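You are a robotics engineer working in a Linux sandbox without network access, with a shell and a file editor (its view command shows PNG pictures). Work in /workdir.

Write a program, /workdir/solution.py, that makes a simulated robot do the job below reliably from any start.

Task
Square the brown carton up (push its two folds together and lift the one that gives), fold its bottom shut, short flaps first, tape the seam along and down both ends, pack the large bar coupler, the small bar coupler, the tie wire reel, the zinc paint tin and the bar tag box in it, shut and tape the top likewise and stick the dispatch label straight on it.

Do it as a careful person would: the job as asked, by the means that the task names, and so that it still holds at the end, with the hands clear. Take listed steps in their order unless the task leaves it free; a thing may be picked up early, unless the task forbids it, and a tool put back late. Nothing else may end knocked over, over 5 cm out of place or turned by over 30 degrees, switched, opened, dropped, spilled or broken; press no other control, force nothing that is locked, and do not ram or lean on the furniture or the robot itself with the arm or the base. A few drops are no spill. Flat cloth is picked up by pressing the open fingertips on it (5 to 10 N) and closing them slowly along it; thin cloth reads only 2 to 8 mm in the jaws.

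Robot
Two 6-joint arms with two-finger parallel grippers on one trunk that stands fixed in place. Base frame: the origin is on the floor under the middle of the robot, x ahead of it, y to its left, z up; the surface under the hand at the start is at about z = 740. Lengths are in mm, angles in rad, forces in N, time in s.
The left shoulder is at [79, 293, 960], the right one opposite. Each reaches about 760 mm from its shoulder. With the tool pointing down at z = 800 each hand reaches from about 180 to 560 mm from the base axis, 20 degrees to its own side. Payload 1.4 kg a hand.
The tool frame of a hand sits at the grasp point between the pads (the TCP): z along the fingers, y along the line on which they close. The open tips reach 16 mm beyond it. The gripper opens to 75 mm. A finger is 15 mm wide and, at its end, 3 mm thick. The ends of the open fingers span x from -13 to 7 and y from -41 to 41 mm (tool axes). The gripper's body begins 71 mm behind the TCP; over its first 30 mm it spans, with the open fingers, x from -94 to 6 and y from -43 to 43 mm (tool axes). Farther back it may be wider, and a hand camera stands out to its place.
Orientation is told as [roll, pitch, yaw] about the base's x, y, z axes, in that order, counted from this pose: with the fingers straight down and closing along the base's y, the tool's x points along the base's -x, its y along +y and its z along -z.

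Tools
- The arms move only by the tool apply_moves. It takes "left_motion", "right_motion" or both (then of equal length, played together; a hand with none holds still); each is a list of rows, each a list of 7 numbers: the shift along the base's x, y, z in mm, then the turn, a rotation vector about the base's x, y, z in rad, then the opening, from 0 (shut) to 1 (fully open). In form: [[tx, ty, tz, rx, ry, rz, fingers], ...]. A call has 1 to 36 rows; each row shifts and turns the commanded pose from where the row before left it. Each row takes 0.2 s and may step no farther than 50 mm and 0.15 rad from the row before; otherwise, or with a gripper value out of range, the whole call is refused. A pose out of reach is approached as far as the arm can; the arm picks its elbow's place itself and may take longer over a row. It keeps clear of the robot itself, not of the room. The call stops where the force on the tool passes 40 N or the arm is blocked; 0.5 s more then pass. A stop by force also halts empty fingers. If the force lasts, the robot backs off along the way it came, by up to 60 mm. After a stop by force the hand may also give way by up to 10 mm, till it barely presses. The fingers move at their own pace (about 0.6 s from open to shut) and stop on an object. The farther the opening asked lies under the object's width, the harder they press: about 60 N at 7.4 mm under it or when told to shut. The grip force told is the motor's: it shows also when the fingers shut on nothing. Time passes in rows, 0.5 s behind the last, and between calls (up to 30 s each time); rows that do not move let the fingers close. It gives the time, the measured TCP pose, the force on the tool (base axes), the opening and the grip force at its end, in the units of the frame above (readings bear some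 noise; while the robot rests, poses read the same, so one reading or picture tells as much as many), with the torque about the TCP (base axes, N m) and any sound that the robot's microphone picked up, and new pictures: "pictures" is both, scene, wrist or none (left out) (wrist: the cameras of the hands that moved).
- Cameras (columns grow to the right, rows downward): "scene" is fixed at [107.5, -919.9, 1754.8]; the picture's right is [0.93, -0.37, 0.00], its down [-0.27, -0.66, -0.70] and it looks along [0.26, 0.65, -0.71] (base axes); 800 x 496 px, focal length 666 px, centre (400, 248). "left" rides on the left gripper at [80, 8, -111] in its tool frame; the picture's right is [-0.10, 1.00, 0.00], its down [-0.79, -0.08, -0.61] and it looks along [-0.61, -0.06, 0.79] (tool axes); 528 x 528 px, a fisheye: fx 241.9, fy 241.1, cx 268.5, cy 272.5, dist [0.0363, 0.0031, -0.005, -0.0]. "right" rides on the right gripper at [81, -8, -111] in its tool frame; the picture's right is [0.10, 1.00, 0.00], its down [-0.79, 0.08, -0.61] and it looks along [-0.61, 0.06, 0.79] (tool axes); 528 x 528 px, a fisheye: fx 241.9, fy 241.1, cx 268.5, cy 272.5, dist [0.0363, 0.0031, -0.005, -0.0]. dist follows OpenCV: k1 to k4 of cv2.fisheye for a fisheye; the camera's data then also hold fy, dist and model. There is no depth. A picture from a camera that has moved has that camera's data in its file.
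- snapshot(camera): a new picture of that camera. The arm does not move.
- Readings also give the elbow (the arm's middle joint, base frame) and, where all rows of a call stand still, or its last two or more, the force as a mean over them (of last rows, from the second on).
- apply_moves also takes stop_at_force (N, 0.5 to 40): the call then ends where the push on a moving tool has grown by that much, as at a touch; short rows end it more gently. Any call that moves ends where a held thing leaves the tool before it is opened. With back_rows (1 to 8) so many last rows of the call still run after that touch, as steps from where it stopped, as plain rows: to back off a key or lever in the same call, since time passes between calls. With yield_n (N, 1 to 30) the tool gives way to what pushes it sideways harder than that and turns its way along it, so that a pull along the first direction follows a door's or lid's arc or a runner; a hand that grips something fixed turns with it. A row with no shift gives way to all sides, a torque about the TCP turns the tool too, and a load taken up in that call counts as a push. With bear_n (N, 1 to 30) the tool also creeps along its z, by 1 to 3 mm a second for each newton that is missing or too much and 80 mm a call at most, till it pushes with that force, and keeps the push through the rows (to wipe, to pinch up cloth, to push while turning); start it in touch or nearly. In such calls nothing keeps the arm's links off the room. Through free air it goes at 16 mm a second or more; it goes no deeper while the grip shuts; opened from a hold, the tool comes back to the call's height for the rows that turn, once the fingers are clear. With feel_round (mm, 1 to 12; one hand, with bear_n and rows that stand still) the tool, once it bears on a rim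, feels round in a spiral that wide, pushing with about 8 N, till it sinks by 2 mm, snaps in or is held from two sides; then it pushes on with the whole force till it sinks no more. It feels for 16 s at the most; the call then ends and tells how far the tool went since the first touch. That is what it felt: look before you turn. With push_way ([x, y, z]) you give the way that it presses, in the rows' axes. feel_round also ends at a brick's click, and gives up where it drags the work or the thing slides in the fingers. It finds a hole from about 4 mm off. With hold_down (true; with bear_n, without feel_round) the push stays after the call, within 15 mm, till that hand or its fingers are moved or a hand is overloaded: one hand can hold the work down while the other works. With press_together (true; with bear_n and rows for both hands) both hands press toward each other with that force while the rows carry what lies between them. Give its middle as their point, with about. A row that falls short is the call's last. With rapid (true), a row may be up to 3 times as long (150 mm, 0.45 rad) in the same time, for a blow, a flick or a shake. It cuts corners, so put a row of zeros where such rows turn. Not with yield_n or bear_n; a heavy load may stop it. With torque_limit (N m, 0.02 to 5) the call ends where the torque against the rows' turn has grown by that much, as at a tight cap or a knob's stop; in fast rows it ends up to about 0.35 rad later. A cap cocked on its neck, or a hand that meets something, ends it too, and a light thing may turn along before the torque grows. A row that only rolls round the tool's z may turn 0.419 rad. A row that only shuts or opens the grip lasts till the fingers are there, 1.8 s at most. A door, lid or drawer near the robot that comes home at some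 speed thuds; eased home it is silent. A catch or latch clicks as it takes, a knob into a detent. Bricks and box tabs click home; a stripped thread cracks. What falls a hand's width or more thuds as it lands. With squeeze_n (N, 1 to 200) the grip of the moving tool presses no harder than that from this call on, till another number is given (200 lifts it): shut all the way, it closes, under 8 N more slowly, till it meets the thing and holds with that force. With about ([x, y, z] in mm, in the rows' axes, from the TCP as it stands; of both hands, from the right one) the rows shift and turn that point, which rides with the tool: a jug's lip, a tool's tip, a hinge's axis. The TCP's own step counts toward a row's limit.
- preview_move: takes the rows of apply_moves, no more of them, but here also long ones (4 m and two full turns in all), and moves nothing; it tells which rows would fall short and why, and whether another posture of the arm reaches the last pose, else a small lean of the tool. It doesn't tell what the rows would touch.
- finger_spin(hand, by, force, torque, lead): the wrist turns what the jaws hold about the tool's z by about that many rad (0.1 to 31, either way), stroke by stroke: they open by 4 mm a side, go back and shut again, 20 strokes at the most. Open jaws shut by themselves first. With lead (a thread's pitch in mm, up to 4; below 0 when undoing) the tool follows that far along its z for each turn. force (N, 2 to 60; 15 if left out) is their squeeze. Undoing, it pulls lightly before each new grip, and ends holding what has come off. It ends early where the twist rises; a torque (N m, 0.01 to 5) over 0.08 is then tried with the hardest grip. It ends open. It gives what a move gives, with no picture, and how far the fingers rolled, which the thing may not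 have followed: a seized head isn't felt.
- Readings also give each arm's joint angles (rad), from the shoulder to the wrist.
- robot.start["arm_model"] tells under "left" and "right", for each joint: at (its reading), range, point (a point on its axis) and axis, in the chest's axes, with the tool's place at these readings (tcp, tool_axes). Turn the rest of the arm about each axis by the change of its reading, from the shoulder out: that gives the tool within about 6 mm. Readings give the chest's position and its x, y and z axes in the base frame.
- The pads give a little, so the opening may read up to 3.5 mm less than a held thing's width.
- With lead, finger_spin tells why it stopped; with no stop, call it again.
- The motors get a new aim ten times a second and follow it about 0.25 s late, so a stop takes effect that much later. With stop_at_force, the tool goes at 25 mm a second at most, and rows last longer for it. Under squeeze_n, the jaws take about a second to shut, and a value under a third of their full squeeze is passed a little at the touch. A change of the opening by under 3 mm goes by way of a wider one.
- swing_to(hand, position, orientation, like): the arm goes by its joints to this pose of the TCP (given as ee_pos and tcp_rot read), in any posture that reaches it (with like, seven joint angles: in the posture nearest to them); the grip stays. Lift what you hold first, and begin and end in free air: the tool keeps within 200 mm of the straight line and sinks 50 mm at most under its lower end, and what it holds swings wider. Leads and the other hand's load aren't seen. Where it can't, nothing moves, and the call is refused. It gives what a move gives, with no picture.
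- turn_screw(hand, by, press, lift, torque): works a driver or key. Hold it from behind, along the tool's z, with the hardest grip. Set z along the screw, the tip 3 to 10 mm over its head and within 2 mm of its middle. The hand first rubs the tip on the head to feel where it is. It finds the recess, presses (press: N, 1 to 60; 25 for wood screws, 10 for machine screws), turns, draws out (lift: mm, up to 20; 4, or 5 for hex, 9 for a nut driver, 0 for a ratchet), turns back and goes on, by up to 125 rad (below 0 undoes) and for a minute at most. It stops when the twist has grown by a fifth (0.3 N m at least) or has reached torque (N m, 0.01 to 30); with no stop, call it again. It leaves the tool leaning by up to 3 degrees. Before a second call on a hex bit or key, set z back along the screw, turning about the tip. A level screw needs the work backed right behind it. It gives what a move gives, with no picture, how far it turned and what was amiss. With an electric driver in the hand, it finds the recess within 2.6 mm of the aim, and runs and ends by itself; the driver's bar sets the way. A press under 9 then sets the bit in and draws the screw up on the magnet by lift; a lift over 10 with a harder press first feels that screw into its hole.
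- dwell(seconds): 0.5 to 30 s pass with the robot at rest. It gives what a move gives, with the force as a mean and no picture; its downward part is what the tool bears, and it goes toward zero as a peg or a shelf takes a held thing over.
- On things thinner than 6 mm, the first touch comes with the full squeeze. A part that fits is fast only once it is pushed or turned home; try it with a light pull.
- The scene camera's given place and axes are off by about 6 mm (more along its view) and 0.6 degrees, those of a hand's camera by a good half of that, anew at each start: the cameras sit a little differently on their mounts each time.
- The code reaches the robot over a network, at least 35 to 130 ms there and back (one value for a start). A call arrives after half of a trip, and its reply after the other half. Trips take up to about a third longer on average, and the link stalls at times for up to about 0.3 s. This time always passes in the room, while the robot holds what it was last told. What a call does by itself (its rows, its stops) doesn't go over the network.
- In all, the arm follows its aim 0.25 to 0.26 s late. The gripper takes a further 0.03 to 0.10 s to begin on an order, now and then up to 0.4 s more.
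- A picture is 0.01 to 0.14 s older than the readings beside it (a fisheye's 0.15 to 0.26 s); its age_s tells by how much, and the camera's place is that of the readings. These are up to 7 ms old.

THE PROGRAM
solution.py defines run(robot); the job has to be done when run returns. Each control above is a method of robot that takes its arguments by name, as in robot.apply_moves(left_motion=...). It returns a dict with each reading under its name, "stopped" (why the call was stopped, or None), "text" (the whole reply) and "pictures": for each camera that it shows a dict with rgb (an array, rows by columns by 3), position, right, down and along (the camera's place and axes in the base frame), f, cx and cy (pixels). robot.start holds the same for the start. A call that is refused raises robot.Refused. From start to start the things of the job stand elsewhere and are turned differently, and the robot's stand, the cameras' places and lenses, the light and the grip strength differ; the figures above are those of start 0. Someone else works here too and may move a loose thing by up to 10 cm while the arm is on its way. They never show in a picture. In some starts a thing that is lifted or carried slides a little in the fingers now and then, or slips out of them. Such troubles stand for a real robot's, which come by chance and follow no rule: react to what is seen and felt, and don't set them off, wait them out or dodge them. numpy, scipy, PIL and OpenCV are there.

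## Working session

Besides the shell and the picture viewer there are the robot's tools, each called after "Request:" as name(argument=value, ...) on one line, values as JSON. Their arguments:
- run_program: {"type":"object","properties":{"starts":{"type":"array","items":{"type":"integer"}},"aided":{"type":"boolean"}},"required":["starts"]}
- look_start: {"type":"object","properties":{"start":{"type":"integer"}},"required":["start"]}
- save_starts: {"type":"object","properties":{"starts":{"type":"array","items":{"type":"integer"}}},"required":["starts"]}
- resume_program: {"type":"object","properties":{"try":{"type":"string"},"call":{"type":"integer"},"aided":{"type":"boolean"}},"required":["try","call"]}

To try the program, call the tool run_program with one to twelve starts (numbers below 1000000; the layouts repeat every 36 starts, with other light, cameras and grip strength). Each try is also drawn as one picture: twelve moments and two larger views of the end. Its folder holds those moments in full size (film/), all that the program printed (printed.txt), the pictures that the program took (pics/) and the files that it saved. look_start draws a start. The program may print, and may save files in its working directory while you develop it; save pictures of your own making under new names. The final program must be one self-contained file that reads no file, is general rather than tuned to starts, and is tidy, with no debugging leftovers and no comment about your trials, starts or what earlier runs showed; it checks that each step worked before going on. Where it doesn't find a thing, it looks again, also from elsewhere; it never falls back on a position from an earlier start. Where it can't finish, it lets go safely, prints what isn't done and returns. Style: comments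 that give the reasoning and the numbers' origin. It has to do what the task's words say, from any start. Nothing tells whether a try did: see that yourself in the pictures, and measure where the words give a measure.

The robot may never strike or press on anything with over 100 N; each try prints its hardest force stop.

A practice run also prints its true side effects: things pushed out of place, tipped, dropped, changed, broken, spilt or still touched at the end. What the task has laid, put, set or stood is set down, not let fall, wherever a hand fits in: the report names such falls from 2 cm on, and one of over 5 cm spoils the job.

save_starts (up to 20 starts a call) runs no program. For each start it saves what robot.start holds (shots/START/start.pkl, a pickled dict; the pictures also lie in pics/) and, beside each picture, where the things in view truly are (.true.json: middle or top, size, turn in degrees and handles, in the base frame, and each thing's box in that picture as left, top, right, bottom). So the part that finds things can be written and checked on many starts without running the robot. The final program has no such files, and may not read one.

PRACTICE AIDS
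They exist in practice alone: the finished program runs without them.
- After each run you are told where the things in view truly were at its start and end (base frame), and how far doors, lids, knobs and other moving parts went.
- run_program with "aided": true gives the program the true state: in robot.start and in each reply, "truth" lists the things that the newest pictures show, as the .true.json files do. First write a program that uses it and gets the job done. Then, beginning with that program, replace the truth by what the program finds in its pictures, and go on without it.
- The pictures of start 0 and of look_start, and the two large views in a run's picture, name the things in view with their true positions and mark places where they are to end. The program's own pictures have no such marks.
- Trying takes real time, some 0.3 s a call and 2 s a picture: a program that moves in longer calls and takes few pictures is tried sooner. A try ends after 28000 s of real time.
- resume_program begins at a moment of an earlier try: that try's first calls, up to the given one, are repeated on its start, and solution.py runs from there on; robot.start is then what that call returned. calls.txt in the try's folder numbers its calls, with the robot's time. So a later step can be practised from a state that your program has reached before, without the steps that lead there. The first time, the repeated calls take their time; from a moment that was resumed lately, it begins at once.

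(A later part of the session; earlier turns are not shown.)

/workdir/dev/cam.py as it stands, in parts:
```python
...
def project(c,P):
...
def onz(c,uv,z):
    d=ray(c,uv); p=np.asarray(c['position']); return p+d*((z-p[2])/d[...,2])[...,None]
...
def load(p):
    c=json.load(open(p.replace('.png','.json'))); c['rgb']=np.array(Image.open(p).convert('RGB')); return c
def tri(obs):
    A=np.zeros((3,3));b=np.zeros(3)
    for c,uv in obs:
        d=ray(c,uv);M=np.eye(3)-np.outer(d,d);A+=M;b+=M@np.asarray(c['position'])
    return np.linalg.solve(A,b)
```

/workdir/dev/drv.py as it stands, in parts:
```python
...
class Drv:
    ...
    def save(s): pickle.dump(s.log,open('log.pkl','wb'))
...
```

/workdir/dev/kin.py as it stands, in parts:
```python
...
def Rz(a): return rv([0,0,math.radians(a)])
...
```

View /workdir/tmp/a.png

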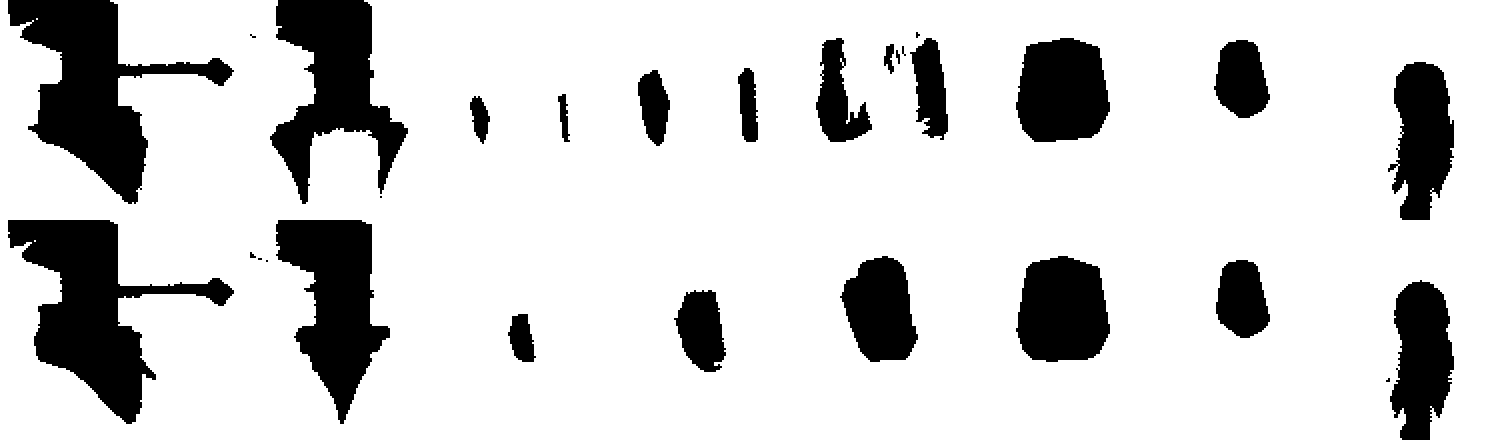

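```bash
cd /workdir
python3 - <<'P'
import sys; sys.path.insert(0,'dev')
from cam import *
from kin import *
c=load('shots/0/pics/000_scene.png')
for uv in[(133,272),(311,457),(124,210),(220,408),(232,180)]: print(uv,onz(c,uv,919).round())
L=pickle.load(open('tmp/lay.pkl','rb'))
N=['large bar coupler','small bar coupler','tie wire reel','zinc paint tin','bar tag box']
for s,T in L.items():
    c=T.get('brown carton'); 
    if not c: print(s,'no carton');continue
    o=np.array(c['centre']);Y=Rz(c['yaw']+90)
    f=lambda n:('%d,%d'%tuple((Y.T@(np.array(T[n]['centre'])-o)-[0,120,0])[:2])) if n in T else '?'
    g=lambda n:('%d,%d/%d'%(*T[n]['centre'][:2],T[n]['yaw'])) if n in T else '?'
    sc=json.load(open(f'shots/{s}/pics/000_scene.json'))['position']
    near=sorted([n for n in N if n in T],key=lambda n:(Y.T@(np.array(T[n]['centre'])-o))[1])[:2]
    print(s,'%d,%d/%d'%(*o[:2],c['yaw']+90),'near',*[n[0:3]+f(n) for n in near],'fd',f('label feeder'),'lab',g('dispatch label'),'gun',g('red tape gun'),'cam %d,%d,%d'%tuple(sc))
P
```

```text
(133, 272) [-30. -43. 919.]
(311, 457) [ 155. -479.  919.]
(124, 210) [-28. 124. 919.]
(220, 408) [  56. -359.  919.]
(232, 180) [177. 136. 919.]
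0 412,-123/5 near lar-80,60 tie8,100 fd 177,137 lab 542,159/-112 gun ? cam 107,-919,1754
1 360,-145/0 near sma-76,40 zin9,87 fd ? lab 505,70/-90 gun ? cam -76,163,2083
2 410,-145/0 near tie-125,56 sma13,86 fd ? lab 555,70/-90 gun ? cam 56,187,2169
3 no carton
4 460,-145/0 near tie28,47 lar-163,114 fd 171,95 lab 605,70/-90 gun ? cam 137,-348,2116
5 410,-145/0 near tie-8,71 lar-105,80 fd ? lab 555,70/-90 gun ? cam 92,81,1825
6 465,-76/23 near tie206,98 lar71,98 fd ? lab 697,182/-99 gun ? cam 328,-127,1848
7 415,-193/-8 near sma-39,107 tie43,110 fd ? lab 617,62/-92 gun ? cam 74,26,2218
8 252,-383/-53 near tie-142,77 zin-185,162 fd -16,122 lab 417,-206/-133 gun ? cam 561,468,1577
9 434,-170/19 near tie161,51 bar158,150 fd ? lab 628,122/-78 gun ? cam 312,-251,1870
10 410,-95/0 near sma28,42 tie1,148 fd ? lab 555,120/-90 gun ? cam 294,-670,1527
11 360,-34/1 near lar-30,82 tie65,97 fd ? lab 555,220/-90 gun ? cam 173,80,1809
12 417,-211/31 near lar230,88 sma283,162 fd ? lab 615,38/-112 gun ? cam 101,214,2169
13 no carton
14 373,-39/-2 near lar-79,110 tie46,141 fd 178,122 lab 538,213/-126 gun ? cam -26,156,2121
15 491,-132/-5 near sma48,93 lar-90,145 fd ? lab 655,120/-90 gun ? cam 316,33,1853
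16 510,-145/0 near tie184,-19 zin38,93 fd ? lab 655,70/-90 gun ? cam 317,-25,1861
17 415,-38/0 near tie68,46 lar-37,76 fd ? lab 609,170/-86 gun ? cam 284,-304,1798
18 258,-322/-45 near tie-14,114 lar-156,170 fd ? lab 513,-272/-135 gun ? cam -52,130,2166
19 443,-94/15 near lar67,56 sma-45,87 fd ? lab 568,186/-94 gun ? cam 248,-122,1825
20 407,-35/31 near sma240,122 lar104,129 fd ? lab 594,244/-98 gun ? cam 290,-123,1832
21 460,-145/0 near lar-118,106 tie-9,144 fd ? lab 605,70/-90 gun ? cam 120,305,2059
22 392,-128/-6 near lar-134,72 tie19,184 fd ? lab 550,112/-122 gun ? cam 132,85,1806
23 no carton
24 446,-144/21 near lar10,83 bar167,90 fd ? lab 700,145/-111 gun ? cam 235,-719,1559
25 461,-150/-18 near lar-211,48 tie-15,76 fd ? lab 636,114/-94 gun ? cam 292,-382,1738
26 424,-188/29 near tie28,113 lar136,149 fd ? lab 612,106/-85 gun ? cam 125,-282,2164
27 no carton
28 510,-145/0 near tie176,-12 lar39,69 fd ? lab 655,70/-90 gun ? cam 292,-262,1861
29 529,-210/22 near tie-82,80 lar38,142 fd 160,54 lab 586,14/-94 gun ? cam 310,195,1839
30 442,-193/-2 near tie-38,132 zin74,193 fd ? lab 646,74/-103 gun ? cam 277,-256,1827
31 510,-10/16 near bar9,84 sma1,203 fd 171,94 lab 590,243/-87 gun ? cam 208,-267,2074
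32 347,-67/32 near sma122,48 tie232,61 fd 336,-9 lab 548,205/-89 gun ? cam -83,231,2060
33 327,-67/7 near bar41,106 tie153,168 fd 279,68 lab 557,164/-111 gun ? cam 319,-254,1782
34 460,5/0 near sma-102,45 tie0,80 fd ? lab 605,220/-90 gun ? cam 150,-177,2146
35 no carton
```

```bash
cd /workdir; python3 - <<'P'
import sys; sys.path.insert(0,'dev')
from cam import *
out=[]
for s in(0,10,24,8):
    c=load(f'shots/{s}/pics/000_scene.png');im=c['rgb'].copy()
    for z,col in((893,(255,0,0)),):
        P=np.array([[130,-390,z],[130,390,z],[-110,390,z],[-110,-390,z]])
        cv2.polylines(im,[project(c,P).astype(np.int32)],True,col)
        for y in(-300,300): cv2.circle(im,tuple(int(v) for v in project(c,[60,y,z])),3,col)
    out.append(im)
Image.fromarray(np.vstack([np.hstack(out[:2]),np.hstack(out[2:])])).save('tmp/a.png')
P
```

```text
(no output)
```

View /workdir/tmp/a.png

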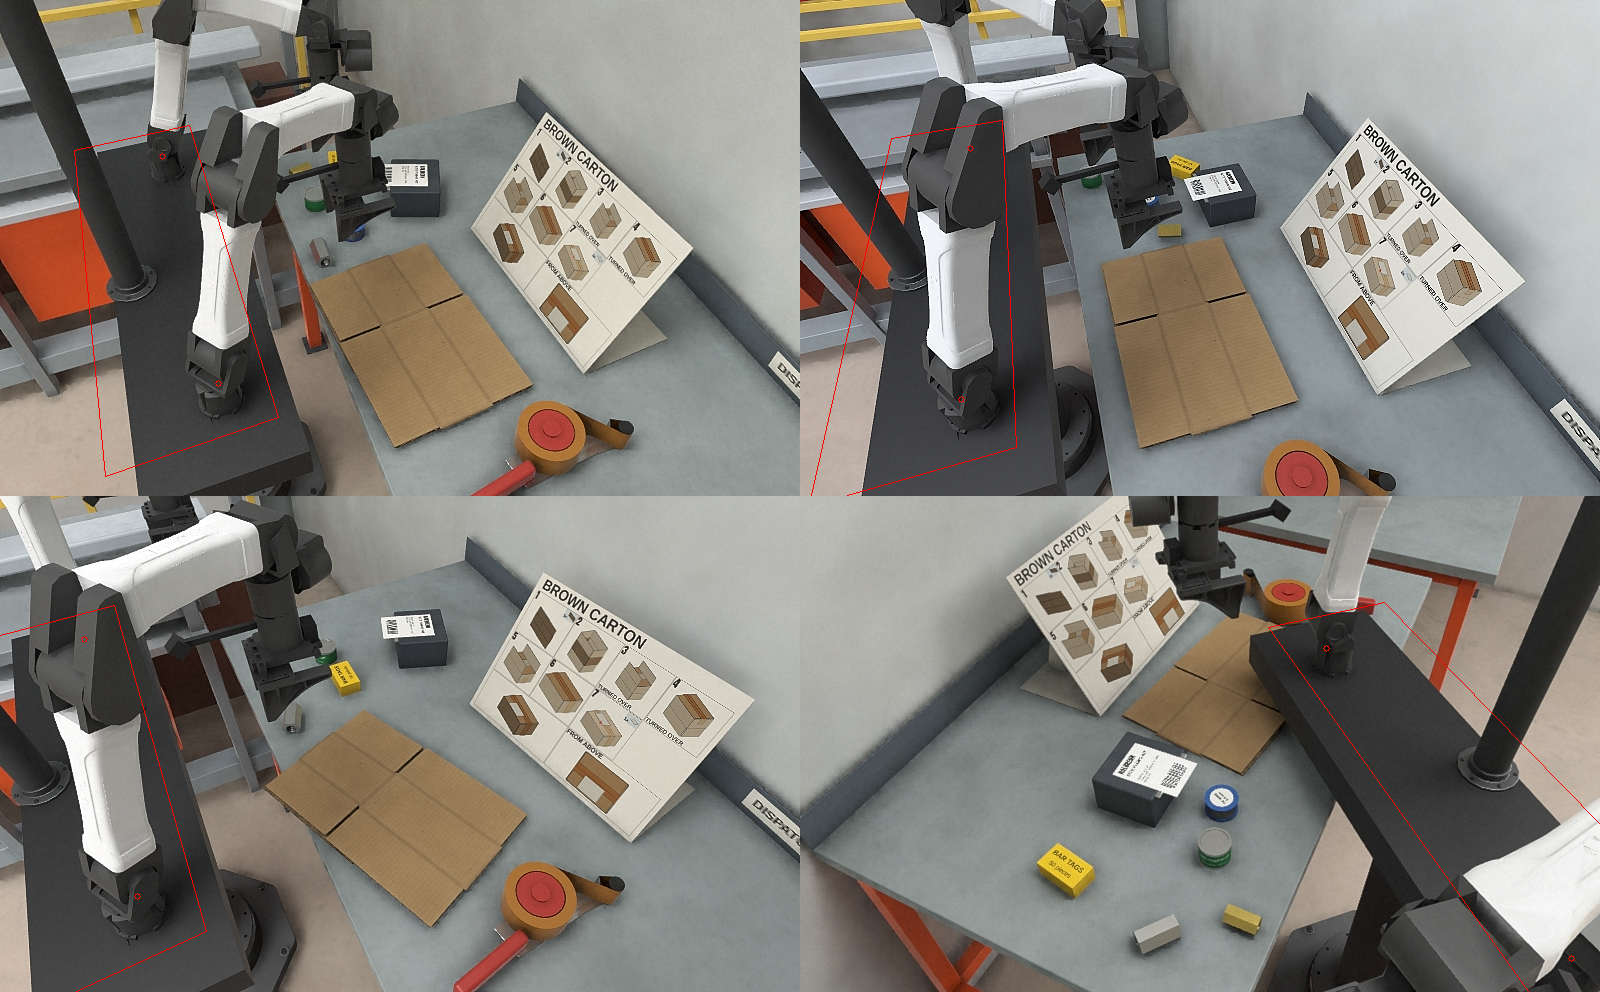

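```bash
cd /workdir; python3 - <<'P'
import sys; sys.path.insert(0,'dev')
from cam import *
C={s:load(f'shots/{s}/pics/000_scene.png') for s in(0,10,24,8)}
print(tri([(C[0],(311,457)),(C[24],(253,470)),(C[8],(452,132))]))
print(tri([(C[0],(133,283)),(C[24],(40,297)),(C[8],(690,272))]))
print(onz(C[0],(137,495),852),onz(C[8],(548,112),852),onz(C[8],(450,162),800),onz(C[0],(312,482),800))
for s,uv in((0,[(586,373),(471,228)]),(10,[(580,393),(480,228)]),(24,[(631,345),(470,206)]),(8,[(300,219)])): print(s,onz(C[s],uv,740))
P
cat dev/cal1.py | head -70; cat dev/cal3.py
```

```text
[ 154.76440664 -442.36945831  857.74783755]
[-58.97138993  -1.78113331 848.57961128]
[ -82.32320273 -408.77722365  852.        ] [ -70.47281775 -447.87559043  852.        ] [ 145.53450487 -425.37394799  800.        ] [ 151.64084339 -455.82040334  800.        ]
0 [[ 671.29799456 -412.99260313  740.        ]
 [ 645.08610434    3.69952111  740.        ]]
10 [[ 699.29849276 -406.4172527   740.        ]
 [ 689.84309177   13.78661111  740.        ]]
24 [[ 808.05034713 -497.34958526  740.        ]
 [ 739.17217865  -77.92237532  740.        ]]
8 [[ 448.93072399 -428.40648243  740.        ]]
import sys; sys.path.insert(0,'dev')
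from cam import *
from kin import *
import glob
from scipy.optimize import least_squares
from scipy.ndimage import map_coordinates, gaussian_filter1d
np.set_printoptions(precision=2,suppress=True,linewidth=200)
def flat_edges(FL=136.3):
    zt=lambda u: 753.5 if u<=-50 else 753.5-(u+50)*6.5/170
    E=[]
    def seg(a,b,n):
        L=np.hypot(a[0]-b[0],a[1]-b[1])
        for t in np.linspace(0.08,0.92,int(L/7)):
            u=a[0]+(b[0]-a[0])*t;v=a[1]+(b[1]-a[1])*t;E.append([u,v,zt(u),*n,0])
    for s in(1,-1):
        seg((-53,s*FL),(-287,s*FL),(0,s)); seg((117,s*(FL-3.5)),(-47,s*(FL-3.5)),(0,s))
        seg((-287,s*51),(-287,s*FL),(-1,0)); seg((117,s*47),(117,s*132),(1,0))
        seg((-53,s*51),(-53,s*FL),(1,0)); seg((-47,s*51),(-47,s*132),(-1,0))
    seg((-290,-50),(-290,50),(-1,0)); seg((120,-47),(120,47),(1,0))
    E=np.array(E); return E[:,:3],E[:,3:]
def moved(c,x,piv):
    R=rv(x[3:]); d=dict(c); d['position']=piv+R@(np.array(c['position'])-piv)+x[:3]
    for k in('right','down','along'): d[k]=R@np.array(c[k])
    return d
def find(c,S,P,N,w):
    T=np.cross(N,[0,0,1.]);uv=project(c,P);t=project(c,P+T)-uv;n=np.stack([t[:,1],-t[:,0]],1);n/=np.linalg.norm(n,axis=1)[:,None]
    n*=np.sign(((project(c,P+N)-uv)*n).sum(1))[:,None]
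    s=np.arange(-w-2,w+2.1,0.25);pts=uv[:,None]+s[None,:,None]*n[:,None]
    pr=map_coordinates(S,[pts[...,1]-0.5*OFF,pts[...,0]-0.5*OFF],order=1);g=-gaussian_filter1d(pr,2.5,axis=1,order=1)*4
    g[:,:8]=0;g[:,-8:]=0;i=g.argmax(1);q=uv+s[i,None]*n
    ok=(g.max(1)>5)&(np.hypot(q[:,0]-c['cx'],q[:,1]-c['cy'])<262)&(q.min(1)>3)&(q.max(1)<524)
    ok&=~MASK[np.clip(q[:,1].astype(int),0,527),np.clip(q[:,0].astype(int),0,527)]
    return ok,q,n
OFF=0
out={}
for r in sys.argv[1:]:
    log=pickle.load(open(f'runs/{r}/log.pkl','rb'))
    T={t['name']:t for t in log[0]['truth']}
    a=np.array(T['brown carton back wall']['pivot']);cc=np.array(T['brown carton']['centre']);u=unit((cc-a)*[1,1,0]);v=np.cross(u,[0,0,1])
    P,N=flat_edges();M=np.array([u,v,[0,0,1]]);P=P@M+cc*[1,1,0];N=N@M
    outer=np.abs(flat_edges()[0][:,0]+50)>4
    for h in('right','left'):
        fs=sorted(glob.glob(f'runs/{r}/pics/*_{h}.png'))[1:]
        cs=[load(f) for f in fs]
        MASK=cv2.dilate((np.percentile([c['rgb'].max(2) for c in cs],80,axis=0)<105).astype(np.uint8),np.ones((11,11)))>0
        D=[]
        for c in cs:
            o=min((o for o in log if h+'_ee_pos' in o),key=lambda o:np.linalg.norm(o[h+'_ee_pos']+rpyR(o[h+'_tcp_rot'])@[80,8*SIDE[h],-111]-c['position']))
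            piv=np.array(o[h+'_ee_pos']);S=c['rgb'][...,0].astype(float)-c['rgb'][...,2];x=np.zeros(6)
            for w in(22,12,6,3,2):
                ok,q,n=find(moved(c,x,piv),S,P,N,w)
                if w>6: ok&=outer
                f=lambda x:np.r_[((project(moved(c,x,piv),P[ok])-q[ok])*n[ok]).sum(1),x[:3]/30,x[3:]/0.2]
                s=least_squares(f,x,loss='cauchy',f_scale=w/5,x_scale=[1,1,1,.01,.01,.01]);x=s.x
            qq=np.delete(o[h+'_joint angles'],2)
            R=rpyR(o[h+'_tcp_rot'])
            if len(D)<9 and r==sys.argv[1]: print(h,ok.sum(),'rms %.2f'%np.median(np.abs(s.fun)),x[:3],np.degrees(x[3:]),'tool',np.degrees(R.T@x[3:]),qq)
            c.pop('rgb');D.append(dict(c=c,x=x,piv=piv,q=qq,P=P[ok],uv=q[ok],n=n[ok],o=o,res=np.median(np.abs(s.fun))))
        out[r,h]=D
pickle.dump(out,open('tmp/cal.pkl','wb'))
import sys; sys.path.insert(0,'dev')
from cam import *
from kin import *
from scipy.optimize import least_squares
np.set_printoptions(precision=2,suppress=True,linewidth=200)
out=pickle.load(open('tmp/cal.pkl','rb'))
def moved(c,x,piv):
    R=rv(x[3:]); d=dict(c); d['position']=piv+R@(np.array(c['position'])-piv)+x[:3]
    for k in('right','down','along'): d[k]=R@np.array(c[k])
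    return d
def jac(h,q):
    p,R=fk(h,q);J=[]
    for j in range(6):
        p1,R1=fk(h,q+1e-5*np.eye(6)[j]);J.append(np.r_[p1-p,logR(R1@R.T)]/1e-5)
    return np.array(J).T
def grav(h,q):
    def U(q):
        p1,p2,p3,p4,p,R,B=chain(h,q)
        return 9.81e-3*(1.47*(p1+p2)[2]/2+0.98*(p2+p3)[2]/2+0.47*(p3+0.8*(p4-p3))[2]+0.4*(p4+20*R[:,2])[2]+0.6*(p4+80*R[:,2])[2])
    return -np.array([(U(q+1e-5*e)-U(q))/1e-5 for e in np.eye(6)])
for (r,h),D in out.items():
    for d in D:
        f=lambda x:((project(moved(d['c'],x,d['piv']),d['P'])-d['uv'])*d['n']).sum(1)
        r0=f(d['x']);k=np.abs(r0)<0.8
        J=np.array([(f(d['x']+e)-r0)/e.sum() for e in np.diag([.01]*3+[1e-4]*3)]).T[k]
        C=np.linalg.inv(J.T@J+np.diag([1e-3]*3+[25]*3))*1.0+np.diag([.2**2]*3+[.001**2]*3);d['W']=np.linalg.cholesky(np.linalg.inv(C)).T
        d['J']=jac(h,d['q']);d['g']=grav(h,d['q']);d['R']=fk(h,d['q'])[1]
    print(r,h)
    for i,d in enumerate(D): d['s']=np.clip((d['q']-D[i-1]['q'])/0.03,-1,1) if i else np.zeros(6)
    D=D[1:]

    def Pn(d,w):
        J=d['J'][:3]*w; return np.diag(w)@np.linalg.pinv(J)@d['J'][:3]
    Z=np.diag([1,1,1,0,0,0.]);E=np.eye(6)
    ex=lambda d:[(d['J']*d['s'])[:,[0]],(d['J']*d['g'])[:,1:4]@[[.3],[.6],[1]]]
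    for name,feat in(('off',lambda d:[d['J']]),('sep',lambda d:[(E-Z)@d['J'],Z@d['J']]),('off+T',lambda d:[d['J'],E]),
        ('null',lambda d:[d['J'],d['J']@Pn(d,np.ones(6))]),('null3',lambda d:[d['J'],d['J']@Pn(d,np.array([1,1,1,0,0,0.]))]),
        ('links',lambda d:[d['J'],np.vstack([np.array([unit(v) for v in np.diff(np.array([[60,300*SIDE[h],960],*chain(h,d['q'])[:4]]),axis=0)]+[chain(h,d['q'])[6][:,0],chain(h,d['q'])[6][:,1]]).T,np.zeros((3,6))])/57.3*5730])):
        A=[np.hstack([np.kron(np.eye(2),d['R'])]+ex(d)+feat(d)) for d in D]
        if name=='off+T':
            for a in A: a[:,-6:-3]*=100
        n=A[0].shape[1];sig=np.array([3]*3+[.006]*3+[.1]*(n-6))
        s=least_squares(lambda x:np.r_[np.concatenate([d['W']@(a@x-d['x']) for a,d in zip(A,D)]),x/sig],np.zeros(n),loss='soft_l1',x_scale=sig)
        e=np.array([a@s.x-d['x'] for a,d in zip(A,D)])
        print('  ',name,'cost %.0f'%s.cost,np.median(np.abs(e),0)*[1,1,1,57,57,57],'cam',s.x[:3],np.degrees(s.x[3:8]),*np.degrees(s.x[8:]).reshape(-1,6))
for d in D[:14]: print(d['x']*[1,1,1,57,57,57],d['piv'],d['q'],np.linalg.norm(fk(h,d['q'])[0]-d['piv']).round(1),round(d['res'],2))
```

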